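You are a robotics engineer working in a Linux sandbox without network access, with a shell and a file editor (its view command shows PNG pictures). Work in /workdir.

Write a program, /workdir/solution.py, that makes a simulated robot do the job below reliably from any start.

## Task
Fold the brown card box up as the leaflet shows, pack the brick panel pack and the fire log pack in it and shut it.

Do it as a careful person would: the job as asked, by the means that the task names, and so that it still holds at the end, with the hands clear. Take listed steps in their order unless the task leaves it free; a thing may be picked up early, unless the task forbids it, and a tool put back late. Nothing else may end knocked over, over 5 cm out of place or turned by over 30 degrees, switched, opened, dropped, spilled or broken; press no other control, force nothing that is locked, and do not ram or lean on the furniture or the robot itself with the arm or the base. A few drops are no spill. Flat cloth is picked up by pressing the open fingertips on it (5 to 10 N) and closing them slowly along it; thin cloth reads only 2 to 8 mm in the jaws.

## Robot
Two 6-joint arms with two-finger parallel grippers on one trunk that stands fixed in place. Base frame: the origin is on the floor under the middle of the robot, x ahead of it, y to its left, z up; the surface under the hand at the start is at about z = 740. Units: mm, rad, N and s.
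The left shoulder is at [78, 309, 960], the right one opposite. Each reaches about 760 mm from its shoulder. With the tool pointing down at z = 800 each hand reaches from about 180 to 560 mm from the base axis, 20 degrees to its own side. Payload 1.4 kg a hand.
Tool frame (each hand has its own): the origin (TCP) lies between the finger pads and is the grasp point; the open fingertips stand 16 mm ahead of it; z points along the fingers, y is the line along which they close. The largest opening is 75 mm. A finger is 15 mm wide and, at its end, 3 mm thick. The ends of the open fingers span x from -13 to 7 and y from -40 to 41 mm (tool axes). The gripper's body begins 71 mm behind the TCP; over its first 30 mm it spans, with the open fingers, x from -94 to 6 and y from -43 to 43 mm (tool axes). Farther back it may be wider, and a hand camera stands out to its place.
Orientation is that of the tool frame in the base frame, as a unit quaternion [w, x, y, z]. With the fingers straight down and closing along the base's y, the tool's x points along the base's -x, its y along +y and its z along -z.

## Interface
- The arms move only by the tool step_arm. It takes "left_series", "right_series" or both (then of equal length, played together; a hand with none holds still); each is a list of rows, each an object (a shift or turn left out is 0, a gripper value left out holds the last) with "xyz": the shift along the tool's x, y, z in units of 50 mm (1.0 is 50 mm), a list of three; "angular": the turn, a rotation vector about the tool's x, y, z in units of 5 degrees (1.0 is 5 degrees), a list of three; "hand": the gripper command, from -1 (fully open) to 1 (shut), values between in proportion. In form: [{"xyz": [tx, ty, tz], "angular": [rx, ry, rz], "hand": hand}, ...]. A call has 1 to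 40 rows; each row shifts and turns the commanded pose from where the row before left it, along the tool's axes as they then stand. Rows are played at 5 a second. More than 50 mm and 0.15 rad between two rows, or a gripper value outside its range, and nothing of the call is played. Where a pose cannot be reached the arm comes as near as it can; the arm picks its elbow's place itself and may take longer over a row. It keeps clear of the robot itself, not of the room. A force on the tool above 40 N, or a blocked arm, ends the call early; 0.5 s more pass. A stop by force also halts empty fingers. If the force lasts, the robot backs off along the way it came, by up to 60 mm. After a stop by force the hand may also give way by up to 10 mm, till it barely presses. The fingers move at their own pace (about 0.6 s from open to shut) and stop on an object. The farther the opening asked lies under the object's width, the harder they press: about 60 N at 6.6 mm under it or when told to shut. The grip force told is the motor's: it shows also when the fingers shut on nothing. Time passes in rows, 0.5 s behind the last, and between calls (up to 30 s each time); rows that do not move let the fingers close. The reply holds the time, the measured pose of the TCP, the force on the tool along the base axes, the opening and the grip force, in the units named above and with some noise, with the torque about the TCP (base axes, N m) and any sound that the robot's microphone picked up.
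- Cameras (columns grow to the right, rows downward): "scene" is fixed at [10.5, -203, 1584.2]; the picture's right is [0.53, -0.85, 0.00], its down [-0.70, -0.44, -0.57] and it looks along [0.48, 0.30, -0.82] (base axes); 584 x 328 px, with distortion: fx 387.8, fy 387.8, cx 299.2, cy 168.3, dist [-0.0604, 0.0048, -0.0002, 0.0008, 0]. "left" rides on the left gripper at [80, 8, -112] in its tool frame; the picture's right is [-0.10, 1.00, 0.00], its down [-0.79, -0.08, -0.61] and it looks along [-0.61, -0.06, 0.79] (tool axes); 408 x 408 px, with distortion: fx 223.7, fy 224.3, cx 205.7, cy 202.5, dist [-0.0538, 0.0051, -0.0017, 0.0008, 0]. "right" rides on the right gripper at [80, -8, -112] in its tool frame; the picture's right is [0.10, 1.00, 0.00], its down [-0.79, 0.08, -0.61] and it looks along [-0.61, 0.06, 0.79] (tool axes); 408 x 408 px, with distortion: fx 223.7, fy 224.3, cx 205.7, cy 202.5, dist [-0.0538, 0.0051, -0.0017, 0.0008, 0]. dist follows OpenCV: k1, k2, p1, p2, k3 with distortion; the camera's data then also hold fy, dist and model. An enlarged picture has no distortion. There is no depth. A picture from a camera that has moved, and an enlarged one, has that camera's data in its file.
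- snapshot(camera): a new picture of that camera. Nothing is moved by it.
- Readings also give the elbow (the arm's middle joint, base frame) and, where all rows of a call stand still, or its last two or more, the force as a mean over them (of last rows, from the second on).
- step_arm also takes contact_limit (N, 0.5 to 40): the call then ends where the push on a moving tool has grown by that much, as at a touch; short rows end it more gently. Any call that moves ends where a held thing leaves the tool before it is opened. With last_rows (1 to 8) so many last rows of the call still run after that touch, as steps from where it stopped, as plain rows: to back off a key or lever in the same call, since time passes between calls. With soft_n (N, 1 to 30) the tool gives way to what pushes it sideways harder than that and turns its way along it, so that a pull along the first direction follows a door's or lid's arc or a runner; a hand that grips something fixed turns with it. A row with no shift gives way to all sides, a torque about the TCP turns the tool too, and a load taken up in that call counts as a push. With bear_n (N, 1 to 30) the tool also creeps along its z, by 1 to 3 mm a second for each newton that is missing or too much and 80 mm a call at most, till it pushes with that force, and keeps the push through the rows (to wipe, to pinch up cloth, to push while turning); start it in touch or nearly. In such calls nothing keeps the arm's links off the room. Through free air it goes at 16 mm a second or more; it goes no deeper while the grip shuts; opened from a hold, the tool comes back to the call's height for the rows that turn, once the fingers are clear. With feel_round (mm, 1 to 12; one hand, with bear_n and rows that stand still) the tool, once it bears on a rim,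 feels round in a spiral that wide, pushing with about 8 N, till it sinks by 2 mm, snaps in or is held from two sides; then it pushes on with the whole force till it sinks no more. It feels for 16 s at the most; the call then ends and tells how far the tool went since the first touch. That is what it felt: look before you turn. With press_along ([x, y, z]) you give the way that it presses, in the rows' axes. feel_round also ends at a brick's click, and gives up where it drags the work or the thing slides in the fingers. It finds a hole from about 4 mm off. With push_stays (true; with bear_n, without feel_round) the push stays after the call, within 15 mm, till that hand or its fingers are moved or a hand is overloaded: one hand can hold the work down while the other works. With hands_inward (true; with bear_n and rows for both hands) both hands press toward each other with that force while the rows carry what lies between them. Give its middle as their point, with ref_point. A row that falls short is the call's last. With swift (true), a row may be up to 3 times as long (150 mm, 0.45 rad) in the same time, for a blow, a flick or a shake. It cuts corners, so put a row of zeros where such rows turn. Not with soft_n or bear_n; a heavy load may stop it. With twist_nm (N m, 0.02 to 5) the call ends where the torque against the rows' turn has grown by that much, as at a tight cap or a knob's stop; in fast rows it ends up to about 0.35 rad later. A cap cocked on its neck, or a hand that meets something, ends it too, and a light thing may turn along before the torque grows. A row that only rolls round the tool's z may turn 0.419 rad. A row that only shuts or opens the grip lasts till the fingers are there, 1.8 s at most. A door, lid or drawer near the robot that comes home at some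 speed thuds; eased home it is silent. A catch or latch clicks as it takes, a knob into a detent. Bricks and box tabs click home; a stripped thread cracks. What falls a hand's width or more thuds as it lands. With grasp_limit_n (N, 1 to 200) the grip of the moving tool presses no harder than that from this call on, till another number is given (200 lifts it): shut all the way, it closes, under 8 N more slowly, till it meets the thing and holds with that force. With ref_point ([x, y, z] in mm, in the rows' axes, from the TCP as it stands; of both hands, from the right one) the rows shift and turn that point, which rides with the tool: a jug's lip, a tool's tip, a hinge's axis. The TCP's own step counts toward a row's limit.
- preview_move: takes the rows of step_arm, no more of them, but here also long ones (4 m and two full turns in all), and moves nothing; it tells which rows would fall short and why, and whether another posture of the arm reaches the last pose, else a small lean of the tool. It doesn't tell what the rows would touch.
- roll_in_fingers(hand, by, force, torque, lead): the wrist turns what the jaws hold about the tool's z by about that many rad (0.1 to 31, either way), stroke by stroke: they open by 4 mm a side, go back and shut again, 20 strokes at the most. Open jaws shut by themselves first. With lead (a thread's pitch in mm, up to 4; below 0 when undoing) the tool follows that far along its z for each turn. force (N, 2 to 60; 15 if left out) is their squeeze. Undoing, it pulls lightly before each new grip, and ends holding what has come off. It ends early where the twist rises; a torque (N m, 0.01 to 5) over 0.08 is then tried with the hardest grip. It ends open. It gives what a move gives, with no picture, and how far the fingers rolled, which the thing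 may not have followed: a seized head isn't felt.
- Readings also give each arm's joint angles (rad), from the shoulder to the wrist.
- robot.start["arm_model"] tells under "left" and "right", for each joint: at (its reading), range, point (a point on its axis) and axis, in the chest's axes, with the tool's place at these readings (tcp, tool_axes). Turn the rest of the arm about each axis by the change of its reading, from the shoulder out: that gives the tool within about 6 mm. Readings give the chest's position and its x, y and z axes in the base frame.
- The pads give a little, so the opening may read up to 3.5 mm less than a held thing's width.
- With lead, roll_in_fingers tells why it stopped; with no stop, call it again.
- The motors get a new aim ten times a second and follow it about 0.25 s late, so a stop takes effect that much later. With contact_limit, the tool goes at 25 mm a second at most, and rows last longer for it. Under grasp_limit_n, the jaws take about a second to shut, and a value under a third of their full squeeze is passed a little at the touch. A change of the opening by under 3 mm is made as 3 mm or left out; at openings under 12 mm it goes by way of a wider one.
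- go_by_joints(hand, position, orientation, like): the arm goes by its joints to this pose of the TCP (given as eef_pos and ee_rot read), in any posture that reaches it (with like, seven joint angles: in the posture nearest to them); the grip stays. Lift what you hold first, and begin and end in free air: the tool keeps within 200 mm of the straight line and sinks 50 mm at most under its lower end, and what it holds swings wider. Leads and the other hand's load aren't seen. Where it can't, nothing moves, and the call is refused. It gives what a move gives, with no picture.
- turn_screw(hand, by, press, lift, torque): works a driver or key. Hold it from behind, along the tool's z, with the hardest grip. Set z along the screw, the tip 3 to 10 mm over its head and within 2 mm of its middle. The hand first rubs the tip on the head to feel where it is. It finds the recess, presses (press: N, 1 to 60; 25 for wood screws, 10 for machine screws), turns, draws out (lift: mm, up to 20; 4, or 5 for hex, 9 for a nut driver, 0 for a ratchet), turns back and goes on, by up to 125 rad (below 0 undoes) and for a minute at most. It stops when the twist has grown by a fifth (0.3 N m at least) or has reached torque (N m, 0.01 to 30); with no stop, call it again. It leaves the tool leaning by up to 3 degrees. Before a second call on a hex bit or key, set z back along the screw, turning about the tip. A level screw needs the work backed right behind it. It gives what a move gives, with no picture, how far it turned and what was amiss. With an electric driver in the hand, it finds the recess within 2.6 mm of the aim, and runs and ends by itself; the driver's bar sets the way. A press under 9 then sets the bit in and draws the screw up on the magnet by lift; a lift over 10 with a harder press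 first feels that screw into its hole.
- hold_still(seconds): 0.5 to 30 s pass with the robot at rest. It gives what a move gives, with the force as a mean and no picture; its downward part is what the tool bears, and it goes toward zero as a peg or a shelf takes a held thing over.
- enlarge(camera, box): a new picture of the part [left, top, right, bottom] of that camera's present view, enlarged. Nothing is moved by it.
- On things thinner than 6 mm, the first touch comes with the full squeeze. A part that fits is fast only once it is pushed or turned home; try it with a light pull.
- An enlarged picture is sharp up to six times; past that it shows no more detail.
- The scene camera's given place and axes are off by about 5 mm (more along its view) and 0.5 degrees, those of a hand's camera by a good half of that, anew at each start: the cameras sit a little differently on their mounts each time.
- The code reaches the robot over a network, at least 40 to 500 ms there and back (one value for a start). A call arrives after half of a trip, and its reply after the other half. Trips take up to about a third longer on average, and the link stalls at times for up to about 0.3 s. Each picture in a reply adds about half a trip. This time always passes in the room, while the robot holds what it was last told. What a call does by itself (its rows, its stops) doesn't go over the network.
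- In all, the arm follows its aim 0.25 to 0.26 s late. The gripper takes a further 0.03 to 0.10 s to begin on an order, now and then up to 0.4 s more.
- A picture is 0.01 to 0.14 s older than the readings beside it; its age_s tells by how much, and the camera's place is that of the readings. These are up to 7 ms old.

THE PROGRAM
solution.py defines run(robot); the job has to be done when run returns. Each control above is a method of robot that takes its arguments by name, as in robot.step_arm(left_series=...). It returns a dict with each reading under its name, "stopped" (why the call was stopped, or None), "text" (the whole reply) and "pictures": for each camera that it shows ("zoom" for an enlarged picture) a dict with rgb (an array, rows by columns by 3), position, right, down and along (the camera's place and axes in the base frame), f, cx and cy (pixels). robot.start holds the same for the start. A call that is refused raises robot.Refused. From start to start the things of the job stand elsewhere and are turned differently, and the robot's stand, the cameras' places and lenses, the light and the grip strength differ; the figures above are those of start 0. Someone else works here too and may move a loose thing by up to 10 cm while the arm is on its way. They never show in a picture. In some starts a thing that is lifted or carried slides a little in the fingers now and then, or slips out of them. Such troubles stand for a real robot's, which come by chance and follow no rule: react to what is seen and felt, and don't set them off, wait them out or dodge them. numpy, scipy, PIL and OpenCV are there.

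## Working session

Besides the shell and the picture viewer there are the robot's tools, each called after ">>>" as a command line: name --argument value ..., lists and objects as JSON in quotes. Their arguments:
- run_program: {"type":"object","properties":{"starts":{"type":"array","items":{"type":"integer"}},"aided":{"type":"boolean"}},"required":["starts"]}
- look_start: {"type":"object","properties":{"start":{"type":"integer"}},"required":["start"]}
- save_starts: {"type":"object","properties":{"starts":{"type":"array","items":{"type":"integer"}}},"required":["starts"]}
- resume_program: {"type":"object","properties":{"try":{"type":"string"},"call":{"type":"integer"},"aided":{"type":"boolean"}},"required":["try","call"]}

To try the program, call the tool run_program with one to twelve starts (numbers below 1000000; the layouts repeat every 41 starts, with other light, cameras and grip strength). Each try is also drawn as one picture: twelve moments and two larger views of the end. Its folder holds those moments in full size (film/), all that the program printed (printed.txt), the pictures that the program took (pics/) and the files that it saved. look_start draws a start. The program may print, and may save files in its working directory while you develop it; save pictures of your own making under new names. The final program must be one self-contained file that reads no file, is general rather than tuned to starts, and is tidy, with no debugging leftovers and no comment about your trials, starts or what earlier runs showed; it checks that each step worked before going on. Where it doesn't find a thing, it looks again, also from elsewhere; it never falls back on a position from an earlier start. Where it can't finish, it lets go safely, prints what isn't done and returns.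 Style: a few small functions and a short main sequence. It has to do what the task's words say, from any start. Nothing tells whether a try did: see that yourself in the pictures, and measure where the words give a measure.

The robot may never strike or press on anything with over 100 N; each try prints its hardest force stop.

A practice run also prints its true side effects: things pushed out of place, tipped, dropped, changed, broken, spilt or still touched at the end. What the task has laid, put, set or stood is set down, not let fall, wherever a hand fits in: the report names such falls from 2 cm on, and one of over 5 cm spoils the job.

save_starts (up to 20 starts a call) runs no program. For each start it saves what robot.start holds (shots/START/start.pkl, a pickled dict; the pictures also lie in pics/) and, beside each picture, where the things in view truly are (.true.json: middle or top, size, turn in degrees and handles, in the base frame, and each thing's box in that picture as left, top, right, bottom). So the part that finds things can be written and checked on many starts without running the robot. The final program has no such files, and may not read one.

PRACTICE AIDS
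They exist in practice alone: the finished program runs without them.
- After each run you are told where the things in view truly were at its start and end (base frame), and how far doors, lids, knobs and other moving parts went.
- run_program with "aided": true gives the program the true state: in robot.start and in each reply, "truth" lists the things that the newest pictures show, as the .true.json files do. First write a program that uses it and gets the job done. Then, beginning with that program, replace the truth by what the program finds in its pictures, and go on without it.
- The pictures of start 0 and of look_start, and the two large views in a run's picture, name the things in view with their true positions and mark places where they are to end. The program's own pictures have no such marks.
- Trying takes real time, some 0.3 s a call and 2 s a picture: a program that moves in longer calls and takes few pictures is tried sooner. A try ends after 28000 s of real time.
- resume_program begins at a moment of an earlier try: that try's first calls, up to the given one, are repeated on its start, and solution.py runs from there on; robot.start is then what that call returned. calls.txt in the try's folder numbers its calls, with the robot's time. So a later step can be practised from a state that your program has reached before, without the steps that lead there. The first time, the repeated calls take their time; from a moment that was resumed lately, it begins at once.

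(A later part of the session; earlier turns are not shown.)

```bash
def leaning_over(arm, p, side, roll):
    """Joint readings and tool axes with the fingers' end on p, leaning toward the arm's foot as far as it takes."""
    out = unit((p - arm.points[0]) * [1, 1, 0])
    azimuth, q = np.degrees(np.arctan2(out[1], out[0])), arm.rest
    for lean in range(max(0, int(out @ (p - arm.points[0]) - 540) // 5), 66, 3):
        R = rz(azimuth) @ tool(-lean, side, roll)
        q, miss = arm.ik(p + 12 * out + 30 * UP, R, q, margin=0.16)
        if miss < 0.5:
            return arm.ik(p, R, q)[0], R
    return None


def drag_route(cell, name, spot):
    """Poses for the fingertips that slide the pack to the spot, with the most room for the pack and for the arm."""
    start, top = cell.packs[name], TABLE + PACKS[name][2]
    outline = placed(pack_faces(name), (0, 0, start[2]))[0][:, :2]
    outline = np.linspace(outline, np.roll(outline, 1, 0), 5).reshape(-1, 2)
    others = [np.linspace(face, np.roll(face, 1, 0), 8).reshape(-1, 3)
              for other, at in cell.packs.items() if other != name for face in placed(pack_faces(other), at)[:1]]
    fixed = cKDTree(np.vstack([cell.obstacles[cell.obstacles[:, 2] < top]] + others)[:, :2])
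    blank = cKDTree((FLAT[0] @ cell.turn.T + cell.origin)[:, :2])
    routes = []
    for via in [(start[:2] + spot) / 2] + list(block(range(260, 680, 30), range(-450, 120, 30), [0])[:, :2]):
        legs = [np.linspace(a, b, int(np.linalg.norm(b - a) / 20) + 2) for a, b in ((start[:2], via), (via, spot))]
        route = np.r_[legs[0], legs[1][1:]]
        gaps = [tree.query(route[2:, None] + outline)[0].min(1) for tree in (fixed, blank)]
        routes.append((-3 * np.sum(ramp(gaps[0], 22, 2) ** 3) * 5 - np.sum(ramp(gaps[1], 12, 2)) - 0.3 * len(route), route))
    plans = []
    for merit, route in sorted(routes, key=lambda pair: -pair[0])[:24:3]:
        for side, roll in ((0, 0), (0, -45), (0, 45), (0, -90), (0, 90), (20, 0), (20, -45), (20, -90), (20, 90)):
            poses, least = [], 25
            for x, y in route:
                found = leaning_over(cell.right, vec(x, y, top), side, roll)
                least = min(least, room(cell.right, found[0], 0)) if found else 0
                if least < 4:
                    break
                poses.append((vec(x, y, top) - foremost(found[1], -UP), found[1]))
            else:
                plans.append((merit + least - side / 10 - abs(roll) / 90, least, poses))
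                if least == 25:
                    break
        if plans and max(plan[1] for plan in plans) > 20:
            break
    if not plans:
        raise Failed(f'there is no way to fetch the {name}')
    return max(plans, key=lambda plan: plan[0])[2]


def come_down(arm, p, R, grip):
    """From high above everything, straight down to p."""
    rise(arm, 200)
    back = unit((arm.points[0] - p) * [1, 1, 0])
    over = [vec(*p[:2], TABLE + 200) + back * b for b in range(0, 200, 20)]
    arm.travel(next((point for point in over if arm.reaches([(point, R)])), p + 50 * UP), R, grip=grip, settle=False)
    arm.move((p + 25 * UP, R), (p, R), pace=25, settle=True)


def slide_pack(cell, name, spot, force=6):
    """Slide the pack to the spot with the shut fingertips pressed on its top."""
    arm, route = cell.right, drag_route(cell, name, spot)
    come_down(arm, route[0][0] + 22 * UP, route[0][1], 0)
    if not still_there(arm, name):
        return
    route = drag_route(cell, name, spot)
    p, R = route[0]
    arm.move((p + 7 * UP, R), settle=True)
    rows = [row for f in (1, force / 2, force, force) for row in arm.rows(arm.line([(p, R)], 4), -UP * f)]
    for p, R in route[1:]:
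        rows += arm.rows(arm.line([(p, R)], 14), force * (0.2 * unit((p - arm.meant()[0]) * [1, 1, 0]) - UP))
    cell.play({arm: rows}, rest=2)
    arm.move(*[(arm.pose()[0] + UP * z, None) for z in (4, 12, 90)], pace=20)
    cell.packs[name] = np.r_[spot, cell.packs[name][2]]


def grasp_axes(arm, place):
    """The room for the open hand, and its axes, that suit best to take a pack at that place across its width."""
    p, options = vec(*place[:2], TABLE + 3.5), []
    for roll in (place[2] + 90) % 180 - 90 + vec(0, 180, -180):
        R = tool(0, 0, roll)
        if abs(roll) < 135 and arm.reaches([(p, R), (p + 90 * UP, R)]):
            options.append((min(room(arm, arm.ik(p, R, arm.rest)[0], 75), 30) - abs(roll) / 30, R))
    return max(options, key=lambda option: option[0], default=(-99, None))


def park(cell, name, y):
    """Bring the pack to a place out of the box's way, from which it can be picked up."""
    for _ in range(6):
        place = cell.packs[name]
        spots = [vec(x, y + dy) for x in range(325, 260, -10) for dy in (0, -20)]
        spot = max(spots, key=lambda spot: grasp_axes(cell.right, (*spot, place[2]))[0] + spot[0] / 10 + spot[1] / 10)
        if np.linalg.norm(place[:2] - spot) < 30 and grasp_axes(cell.right, place)[0] > 3:
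            return
        try:
            slide_pack(cell, name, spot)
        except Failed as trouble:
            print(trouble)
            let_go(cell)
        if not locate_pack(cell, [peer(cell.right)], name, cell.packs[name], 50):
            find_pack(cell, name)
    raise Failed(f'the {name} could not be brought near')


def in_box(cell, name):
    corners = cell.local(placed(pack_faces(name), cell.packs[name])[0])
    return corners[:, 0].min() > -49 and corners[:, 0].max() < 58 and np.abs(corners[:, 1]).max() < 66


def put_in(cell, name, v):
    """Take the pack across its width, carry it low to the box, lift it over the wall and set it down."""
    arm, width = cell.right, PACKS[name][1]
    R = grasp_axes(arm, cell.packs[name])[1]
    if R is None:
        raise Failed(f'the {name} lies out of reach')
    come_down(arm, vec(*cell.packs[name][:2], TABLE + 62), R, 75)
    if not still_there(arm, name):
        return
    p, R = vec(*cell.packs[name][:2], TABLE + 3.5), grasp_axes(arm, cell.packs[name])[1]
    if np.abs(cell.local(p)[:2]).max() < 64:
        p[2] += THICK
    arm.move((p + 24 * UP, R), settle=True)
    arm.move((p, R), pace=8, settle=True)
    if abs(arm.clasp(12) - width) > 5:
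        raise Failed(f'the {name} was not gripped')
    R, low, high = tool(0, 0, 0), 3.5 + 10, 3.5 + 66
    if cell.local(p)[0] < -140:
        arm.move((p + UP * (24 if cell.local(p)[0] < -350 else 10), None), pace=10)
        arm.follow([(vec(-200, v, cell.local(arm.meant()[0])[2]), None, 0 * UP), (vec(-125, v, low), R, 0 * UP)], pace=20)
    arm.follow([(vec(*cell.local(arm.meant()[0])[:2], high), None, 0 * UP), (vec(3, v, high), R, 0 * UP),
                (vec(3, v, 20), R, 0 * UP)], pace=20)
    arm.settle()
    held = abs(cell.last['right_gripper_width'] - width) < 5
    if held:
        arm.follow([(vec(3, v, THICK + 3.5), R, -UP * f) for f in (0, 1.5)], pace=5, rest=2)
        cell.packs[name] = np.r_[cell.at(3, v, 0)[:2], cell.heading]
        arm.run([arm.goal], grip=width + 8, rest=3)
    rise(arm, 90)


def look_in(cell):
    """The right hand's view from straight above the box."""
    arm = cell.right
    go(arm, vec(40, 0, 130), within_reach(arm, tool(), vec(40, 0, 130)), 130, grip=75)
    return peer(arm)


def pack(cell, name, v):
    for _ in range(5):
        try:
            bring(cell, cell.crosswise)
            away(cell.left)
            put_in(cell, name, v)
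        except Failed as trouble:
            print(trouble)
            let_go(cell)
        look(cell)
        away(cell.left)
        if not locate_pack(cell, [look_in(cell)], name, cell.origin, 55):
            find_pack(cell, name)
        elif in_box(cell, name):
            return
    raise Failed(f'the {name} is not in the box')


E
cat > src/50_fold.py <<'E'
# ---------------------------------------------------------------- moving the box

def drag(cell, place, force=9):
    """Slide the flat blank to that place with both hands' fingers pressed on it."""
    start, grips = cell.place, {}
    count = int(max(np.linalg.norm((place - start)[:2]) / 10, abs(place[2] - start[2]) / 4)) + 2
    for arm in cell.arms:
        v = min(100, max(30, (cell.edge - 20 - start[1]) / cosd(start[2]))) if arm is cell.left else -110
        ends = []
        for cell.place in (place, start):
            ends.append(cell.turn @ within_reach(arm, cell.turn.T @ tool(0, 12 * arm.sign), vec(0, v, 0), vec(0, v, 85)))
        hold(arm, 0, v, cell.turn.T @ ends[1], 85, force)
        grips[arm] = (v, arm.meant()[1], ends[0])
    series = {arm: [] for arm in grips}
    for share in np.arange(1, count + 1) / count:
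        cell.place = start + (place - start) * share
        for arm, (v, first, last) in grips.items():
            R = first @ rmat(rvec(first.T @ last) * share)
            p = cell.at(0, v, THICK - foremost(R, -UP)[2])
            series[arm] += arm.rows(arm.line([(p, R)], 50), force * (0.55 * unit(p - arm.meant()[0]) - UP))
    cell.play(series, rest=2)
    cell.play({arm: arm.rows(arm.line([(arm.pose()[0] + UP * z, None) for z in (4, 12, 85)], 20)) for arm in grips})


def shift(cell, place):
    """Take the box by its right side wall and slide it to that place."""
    arm, start, p, poses = cell.right, cell.place, vec(0, -76.5, 30), []
    away(cell.left)
    go(arm, p - [0, 7, 0], within_reach(arm, tool(), p, p + 60 * UP), 90, grip=60)
    arm.follow([(p, None, 0 * UP, 14)])
    R = cell.turn.T @ arm.meant()[1]
    if arm.clasp(25) > 0.8:
        for share in np.linspace(0, 1, 13)[1:]:
            cell.place = start + (place - start) * share
            poses.append((cell.at(*p), cell.turn @ R))
        arm.move(*poses, settle=True)
    arm.run([arm.goal], grip=36, rest=3)
    rise(arm, 90)


def bring(cell, place):
    """See to it that the box lies at that place [x, y, heading]."""
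    for _ in range(4):
        if np.linalg.norm((cell.place - place)[:2]) < 15 and abs(cell.heading - place[2]) < 6:
            return
        (shift if cell.angles['right side'] > 60 else drag)(cell, place)
        look(cell)
    raise Failed('the box could not be moved to its place')


# ---------------------------------------------------------------- folding

def lift(arm, hinge, out, length, R, height=75, top=70, squeeze=7, force=3.5):
    """Raise a flap that lies flat: the pad of one open finger presses on its edge and swings it up."""
    cell = arm.cell
    R = within_reach(arm, R, hinge + out * length, hinge - out * 10 + UP * height)
    y = 20 * np.sign(R[:, 1] @ out)
    hinge = vec(*hinge[:2], 0) - foremost(R, -UP, (y,)) + UP * 3 * abs(R[2, 1])
    go(arm, hinge + out * (length + 7) + 5 * UP, R, height, grip=40)
    arm.follow([(hinge + out * (length + 7), None, -UP * down) for down in (1, 5)], pace=3, rest=2)
    hinge[2] = cell.local(arm.pose()[0])[2]
    for inward, down in ((4, 1.5), (2, 6), (squeeze, 6)):
        arm.follow([(hinge + out * length, None, -out * inward - UP * down)], pace=2, rest=2)
    steps = []
    for a in [4, *range(10, top + 1, 10)]:
        along, across = out * cosd(a) + UP * sind(a), UP * cosd(a) - out * sind(a)
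        steps.append((hinge + along * length, None, across * min(a / 4, force) - along * squeeze))
    arm.follow(steps, pace=50, rest=0)


def swing(arm, name, along, radius, first, last, force=0):
    """Push a flap round its crease with the shut fingers, from the first angle to the last; tells the way of the push."""
    (hinge, flat, square), R, steps = crease(name, arm.cell.angles, along), arm.cell.turn.T @ arm.meant()[1], []
    for a in np.linspace(first, last, int(abs(last - first) / 8) + 2):
        across = square * cosd(a) - flat * sind(a)
        p = hinge + radius * (flat * cosd(a) + square * sind(a)) - across * (THICK / 2 + foremost(R, across) @ across)
        steps.append((p, R, across * force * min(1, abs(a - first) / 50)))
    arm.follow(steps)
    return across


def fold_flap(arm, name, along, length, leaning, lean, radius, last, seconds):
    """Lift a flap, get behind it and bend it so far beyond its place that it springs back to it.
    leaning(degrees) gives the tool's axes with the wrist leaning away from the crease."""
    cell = arm.cell
    hinge, flat, _ = crease(name, cell.angles, along)
    if cell.angles[name] < 14:
        lift(arm, hinge, flat, length, leaning(cell.lift_lean), 85)
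    behind = hinge + flat * (length + 11) + UP * 8
    go(arm, behind, within_reach(arm, leaning(lean), behind + UP * 65, hinge - flat * 35 + UP * 80), 75)
    arm.insist(swing(arm, name, along, radius, 12, last, 3), 3, 7)
    cell.wait(seconds)
    swing(arm, name, along, radius, last, last / 2)
    cell.angles[name] = 0.645 * (last - 11)
    rise(arm, 85)


def fold_side(cell, arm):
    s = arm.sign
    hold(arm.other, 0, -27 * s, tool(-12, -17 * s))
    fold_flap(arm, arm.side + ' side', 0, 50.8, lambda lean: tool(0, lean * s), 20, 42, 139, 8)


def fold_wing(cell, arm):
    s = arm.sign
    hold(arm.other, 185, -25 * s, tool(-12, -17 * s), 85)
    fold_flap(arm, arm.side + ' wing', 182, 42.3, lambda lean: tool(0, lean * s), 14, 34, 154, 8)


def fold_tuck(cell):
    """The tuck is bent only part of the way, so that it later presses on the front wall and keeps the lid shut."""
    hold(cell.right, 150, 0, crosswise(0, -22), 85)
    fold_flap(cell.left, 'tuck', 0, 42.5, lambda lean: crosswise(0, lean), 20, 34, 100, 3)


def fold_ear(cell, arm, end):
    """Pinch an ear of a raised side and bend it in, while the other hand holds the box at its far end."""
    s, e, side, name = arm.sign, 1 if end == 'back' else -1, arm.side + ' side', f'{arm.side} {end} ear'

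    def pose(angle, tilt=84):
        R, t = panel_frames({side: tilt, name: angle})[name]
        x, z = vec(-e, 0, 0), vec(0, -s, 0)
        return R @ vec(90 * e, 106 * s, 1.4) + t, ry(-8 * max(0, 1 - angle / 60) * (e > 0)) @ R @ np.c_[x, np.cross(z, x), z]

    if e > 0:
        hold(arm.other, -103, -45 * s, tool(-17, -25 * s, 90 * s), 90, 12)
        first, last = 0, max(a for a in range(0, 161, 5) if not a or arm.reaches([(cell.at(*pose(a)[0]), cell.turn @ pose(a)[1])]))
    else:
        hold(arm.other, 135, -25 * s, tool(-10, -20 * s, 30 * s), 90, 12)
        first, last = 35, 150
    first = max(first, cell.angles[name])
    go(arm, pose(cell.angles[name], cell.angles[side])[0] + vec(0, 5 * s, 0), pose(first)[1], 75, grip=60)
    arm.follow([(*pose(first), 0 * UP, 10)], pace=8)
    if arm.clasp(20) > 0.8:
        arm.follow([(*pose(a), 0 * UP) for a in np.linspace(first, last, 15)[1:]], pace=20)
        cell.wait(8)
        arm.follow([(*pose(a, 86), 0 * UP) for a in np.linspace(last, last * 0.6, 5)[1:]], pace=20)
        cell.angles[name] = 85
    arm.run([arm.goal], grip=30, rest=2)
    rise(arm, 85)


def lift_front(cell):
    arm = cell.right
    hold(cell.left, 6, 32, crosswise(0, 24), 85)
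    lift(arm, vec(-64, 0, 0), vec(-1, 0, 0), 106, crosswise(0, -cell.lift_lean), top=60, squeeze=4, force=1.5)
    arm.follow([(cell.local(arm.meant()[0]) + vec(-25, 0, 15), None, 0 * UP)])
    cell.angles['front'] = 30
    rise(arm, 110)


def roll_front(cell):
    """Push the lifted front wall up and curl its top and inner wall over the ears, till the open jaws straddle them."""
    arm = cell.right

    def finger(u, z, lean, opening=0, force=0, way=0):
        return (vec(u - opening / 2 * cosd(lean), 0, z - opening / 2 * sind(lean)), crosswise(0, -lean),
                force * vec(cosd(way), 0, sind(way)), opening)

    hold(cell.left, 6, 32, crosswise(0, 24), 85)
    go(arm, *finger(-185, 35, 20)[:2], 110)
    arc = [finger(-67 - 106 * cosd(a), 106 * sind(a) - 16, 20, 62 * (a > 55), 1.5, 90 - a) for a in (15, 25, 35, 45, 55, 60, 70, 80, 90)]
    for steps in ([finger(-185, 11, 20)] + arc[:5], arc[5:],
                  [finger(-48, 88, 20, 62, 3, -20), finger(-33, 78, 20, 62, 3.5, -45)],
                  [finger(-24, 68, 24, 62, 4, -70), finger(-21, 57, 25, 56, 4, -90)]):
        arm.follow(steps)
    cell.angles.update(front=90, top=90, inner=90)
    for step in ((-30, 54, 22, 56, 7, -110), (-38, 50, 20, 56, 8, -110), (-42, 44, 18, 56, 8, -110), (-44, 37, 15, 50, 8, -110),
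                 (-47, 30, 10, 44, 6, -110), (-42, 26, 12, 40, 2, -100)):
        arm.follow([finger(*step)], rest=2)
    away(cell.left)
    arm.follow([(vec(-65.4 - 29 * sind(lean) + opening / 2, 0, 24), crosswise(0, lean), -2 * UP, opening)
                for opening, lean in ((32, 5), (24, 10))], rest=3)


def lock_front(cell):
    """Squeeze the double wall and stroke it down till its tabs click into the floor; then press its top level."""
    arm, R = cell.right, crosswise()
    arm.follow([(vec(-53.4, 0, 22), R, -2 * UP, 24), (vec(-58.4, 0, 22), R, -UP)], rest=2)
    cell.play({arm: arm.with_grip(arm.rows([arm.goal], UP), 0)}, rest=2, grasp_limit_n=20)
    for grip, force in ((20, 14), (20, 22), (20, 28), (14, 28), (9, 28)):
        if cell.local(arm.pose()[0])[2] > 12:
            cell.play({arm: arm.rows([arm.goal], -force * UP)}, rest=2, grasp_limit_n=grip)
    p = vec(-60.4, 0, cell.local(arm.pose()[0])[2] + 4)
    arm.follow([(p, R, -12 * UP), (p, R, -3 * UP)], rest=2)
    arm.run([arm.goal], push=-UP, grip=19, rest=2)
    arm.run([arm.goal], grip=40, rest=3)
    rise(arm, 80)


def fold_front(cell):
    roll_front(cell)
    lock_front(cell)


def level_front(cell):
    arm, p = cell.right, vec(-57.5, 0, 55)
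    away(cell.left)
    go(arm, p + 6 * UP, crosswise(0, 0, 90), 75)
    for force in (2, 12, 20, 26):
        arm.follow([(p - 2 * UP, None, -UP * force)], pace=3, rest=2)
    arm.follow([(p, None, -10 * UP), (p, None, 0 * UP), (p + 12 * UP, None, 0 * UP)])


# ---------------------------------------------------------------- shutting

def steady(cell):
    """The right hand presses on the front wall, leaning out of the lid's way."""
    R = crosswise(-14, -44)
    p = vec(-60.5, 0, 53.6) - foremost(R, -UP) * [1, 0, 1]
    go(cell.right, p + 6 * UP, R, 80)
    cell.right.follow([(p, None, -UP * force) for force in (1, 5, 10)], pace=4)


def raise_lid(cell):
    """Pinch the tuck and lift the lid by it, so that the back wall's crease gives and a finger fits under the lid."""
    arm, bend = cell.left, cell.angles['tuck']

    def tuck(angle, along=16):
        back, turn = 0.92 * angle, min(angle + bend, 114)
        p = vec(64, 0, 1.4) + sum(r * vec(cosd(a), 0, sind(a)) for r, a in ((51, back), (118, angle), (along, turn)))
        return p, ry(90 - turn) @ crosswise(-26), vec(cosd(angle), 0, sind(angle)) * min(1.5, angle / 10)

    steady(cell)
    go(arm, *tuck(0, 55)[:2], 90, grip=28)
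    arm.follow([tuck(0, 18)], pace=8)
    arm.clasp(20)
    arm.follow([tuck(angle) for angle in (5, 12, 22, 32, 42, 52, 62, 70)])
    cell.wait(5)
    arm.follow([(*tuck(angle)[:2], 0 * UP) for angle in (60, 50, 40, 32)])
    arm.run([arm.goal], grip=30, rest=2)
    arm.follow([(*tuck(32, 65)[:2], 0 * UP)])
    cell.angles['back'] = 26


def on_lid(back, lid, along, force, lean=33, opening=68):
    """The step that puts the leading finger of the open left hand on the outside of the lid."""
    inward, ahead = vec(-sind(back + lid), 0, cosd(back + lid)), vec(-cosd(lean), 0, sind(lean))
    p = vec(64 + 51 * cosd(back) + along * cosd(back + lid), 0, 1.4 + 51 * sind(back) + along * sind(back + lid)) - inward * 1.4
    return p - ahead * (opening / 2 + (3 if ahead @ inward > 0 else 0)), crosswise(0, lean), inward * force, opening


def on_tuck(slope, bend, force, gap=0):
    """The step that puts the right hand's fingers on the outside of the tuck, with the back wall upright."""
    R, inward = crosswise(-14, -38), vec(-sind(slope + bend), 0, cosd(slope + bend))
    p = vec(66 + 118 * cosd(slope) + 27 * cosd(slope + bend), 0, 52.2 + 118 * sind(slope) + 27 * sind(slope + bend))
    return p - inward * (1.4 + gap + foremost(R, inward) @ inward), R, inward * force


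def shut_lid(cell):
    """The left hand swings the lid over and down; the right one bends the tuck in behind the front wall."""
    left, right = cell.arms
    steady(cell)
    go(left, vec(290, 0, 32), crosswise(0, 33), 135, grip=68)
    for steps in ([(18, 2, 112, 0), (28, 4, 100, 0.5)], [(42, 7, 88, 1), (56, 11, 76, 1)], [(70, 17, 65, 1.5), (82, 25, 62, 2)],
                  [(89, 35, 61, 2)], [(90, 46, 60, 2)], [(90, 56, 60, 2)]):
        left.follow([on_lid(*step) for step in steps], pace=8, rest=2)
    cell.angles.update(back=90, lid=60)
    right.follow([(vec(-66, 0, 58), None, 0 * UP), (vec(-100, 0, 66), None, 0 * UP), (vec(-100, 0, 105), on_tuck(0, 0, 0)[1], 0 * UP)])
    left.follow([on_lid(90, 64, 60, 2)], pace=8, rest=2)
    right.follow([on_tuck(154, 58, 0, gap=12)])
    right.settle()
    for slope, bend, force, counter in ((154, 62, 0.5, 0), (154, 78, 1.5, 0.5), (154, 92, 2.5, 1.5), (155, 105, 3.5, 2.5), (161, 104, 3.5, 2.5)):
        p, R, push, _ = on_lid(90, slope - 90, 60, 1.5, 33 - (slope - 154) * 0.8)
        cell.play({left: left.rows_through([(p, R, push - [counter, 0, 0])], 4),
                   right: right.rows_through([on_tuck(slope, bend, force)], 4)}, rest=2)
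    left.follow([on_lid(90, 77, 60, 3, 23)], pace=4, rest=2)
    right.follow([(vec(-70, 0, 64), None, 0 * UP), (vec(-100, 0, 70), None, 0 * UP)], pace=6)
    away(right)
    left.follow([on_lid(90, 90, 62, 3, 15)], pace=4, rest=2)
    left.follow([on_lid(90, 90, 62, 4.5, 15)], rest=25)
    cell.angles.update(lid=90, tuck=88)
    left.follow([on_lid(90, 90, 62, 0, 15), (vec(45, 0, 80), None, 0 * UP), (vec(80, 0, 160), None, 0 * UP)], pace=5)


E
cat > src/90_main.py <<'E'
# ---------------------------------------------------------------- the job

def fold(cell, place, least, action, *arguments):
    """Do the action with the box at that place, till a look shows the panels folded at least so far (name: angle)."""
    for cell.lift_lean in (12, 16, 9, 14, 12, 18):
        try:
            bring(cell, place)
            action(cell, *arguments)
        except Failed as trouble:
            print(trouble)
            let_go(cell)
        look(cell, least)
        if all(cell.angles[name] >= angle for name, angle in least.items()):
            return
    raise Failed(f'the {" and ".join(least)} would not stay folded')


def set_out(cell):
    """Find everything, slide the packs aside and the blank to where both hands can work on it."""
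    for arm in cell.arms:
        rise(arm, 270)
    calibrate(cell)
    post(cell.left, 320, 260, 0, 20)
    cell.edge = left_edge(peer(cell.left))
    views = survey(cell)
    cell.middle = float(np.clip(cell.edge - 242, 0, 100))
    for name in PACKS:
        find_pack(cell, name, views)
    away(cell.left)
    cell.obstacles = map_obstacles(cell, views + overview(cell))
    y = min(30, cell.edge - 292)
    tall = cell.obstacles[(cell.obstacles[:, 2] > TABLE + 110) & (cell.obstacles[:, 1] > y - 300)]
    cell.lengthwise, cell.crosswise = vec(385, cell.middle, 0), vec(372, y, 90)
    cell.drawn_back = vec(np.clip(tall[:, 0].min(initial=999) - 112, 325, 372), y, 90)
    away(cell.left)
    for name, aside in zip(sorted(PACKS, key=lambda name: cell.packs[name][0] + cell.packs[name][1]), (410, 310)):
        park(cell, name, y - aside)
    look(cell)
    bring(cell, cell.lengthwise)
    calibrate(cell)


def fold_up(cell):
    """The leaflet's steps 2 to 6."""
    left, right = cell.arms
    for arm in (right, left):
        fold(cell, cell.lengthwise, {arm.side + ' side': 68}, fold_side, arm)
    for arm, end in ((left, 'back'), (right, 'back'), (right, 'front'), (left, 'front')):
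        fold(cell, cell.lengthwise, {f'{arm.side} {end} ear': 60}, fold_ear, arm, end)
    fold(cell, cell.drawn_back, {'front': 14}, lift_front)
    fold(cell, cell.drawn_back, {'front': 80, 'top': 60, 'inner': 70}, fold_front)
    fold(cell, cell.drawn_back, {'front': 80}, level_front)
    cell.angles.update({'left side': 89, 'right side': 89, 'front': 90, 'top': 90, 'inner': 90})
    for arm in (right, left):
        fold(cell, cell.lengthwise - [75, 0, 0], {arm.side + ' wing': 84}, fold_wing, arm)
    fold(cell, cell.crosswise, {'tuck': 40}, fold_tuck)


def fill(cell):
    for name in sorted(PACKS, key=lambda name: -cell.packs[name][1]):
        pack(cell, name, 27 if name == 'brick panel pack' else -29)


def shut(cell):
    fold(cell, cell.crosswise, {'back': 14}, raise_lid)
    fold(cell, cell.crosswise, {'back': 80, 'lid': 80}, shut_lid)


def run(robot):
    cell = Cell(robot)
    steps = {'setting out': set_out, 'folding the box': fold_up, 'packing': fill, 'shutting the lid': shut}
    try:
        for name, step in list(steps.items()):
            step(cell)
            del steps[name]
        print('The box is folded, packed and shut.')
    except Failed as trouble:
        let_go(cell)
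        print(f'Not done: {", ".join(steps)} ({trouble}).')
E
python3 - <<'E'
s=open('/workdir/src/10_arm.py').read()
old=s[s.index('    def follow('):s.index('    def insist(')]
new='''    def rows_through(self, steps, pace):
        """Rows through the steps (position, axes, force[, opening]) of the box frame."""
        cell, rows = self.cell, []
        for p, R, push, *grip in steps:
            goals = self.line([(cell.at(*p), None if R is None else cell.turn @ R)], pace)
            rows += self.with_grip(self.rows(goals, cell.turn @ push), *grip)
        return rows

    def follow(self, steps, pace=12, rest=1):
        self.cell.play({self: self.rows_through(steps, pace)}, rest)

'''
s=s.replace(old,new).replace('''    def fk(self, q):''','''    @property
    def other(self):
        return self.cell.arms[self.sign > 0]

    def fk(self, q):''')
open('/workdir/src/10_arm.py','w').write(s)
s=open('/workdir/src/00_head.py').read()
s=s.replace("from scipy.spatial.transform","from scipy.spatial import cKDTree\nfrom scipy.spatial.distance import cdist\nfrom scipy.spatial.transform")
open('/workdir/src/00_head.py','w').write(s)
E
cat src/*.py | wc -l
```

```text
1398
```

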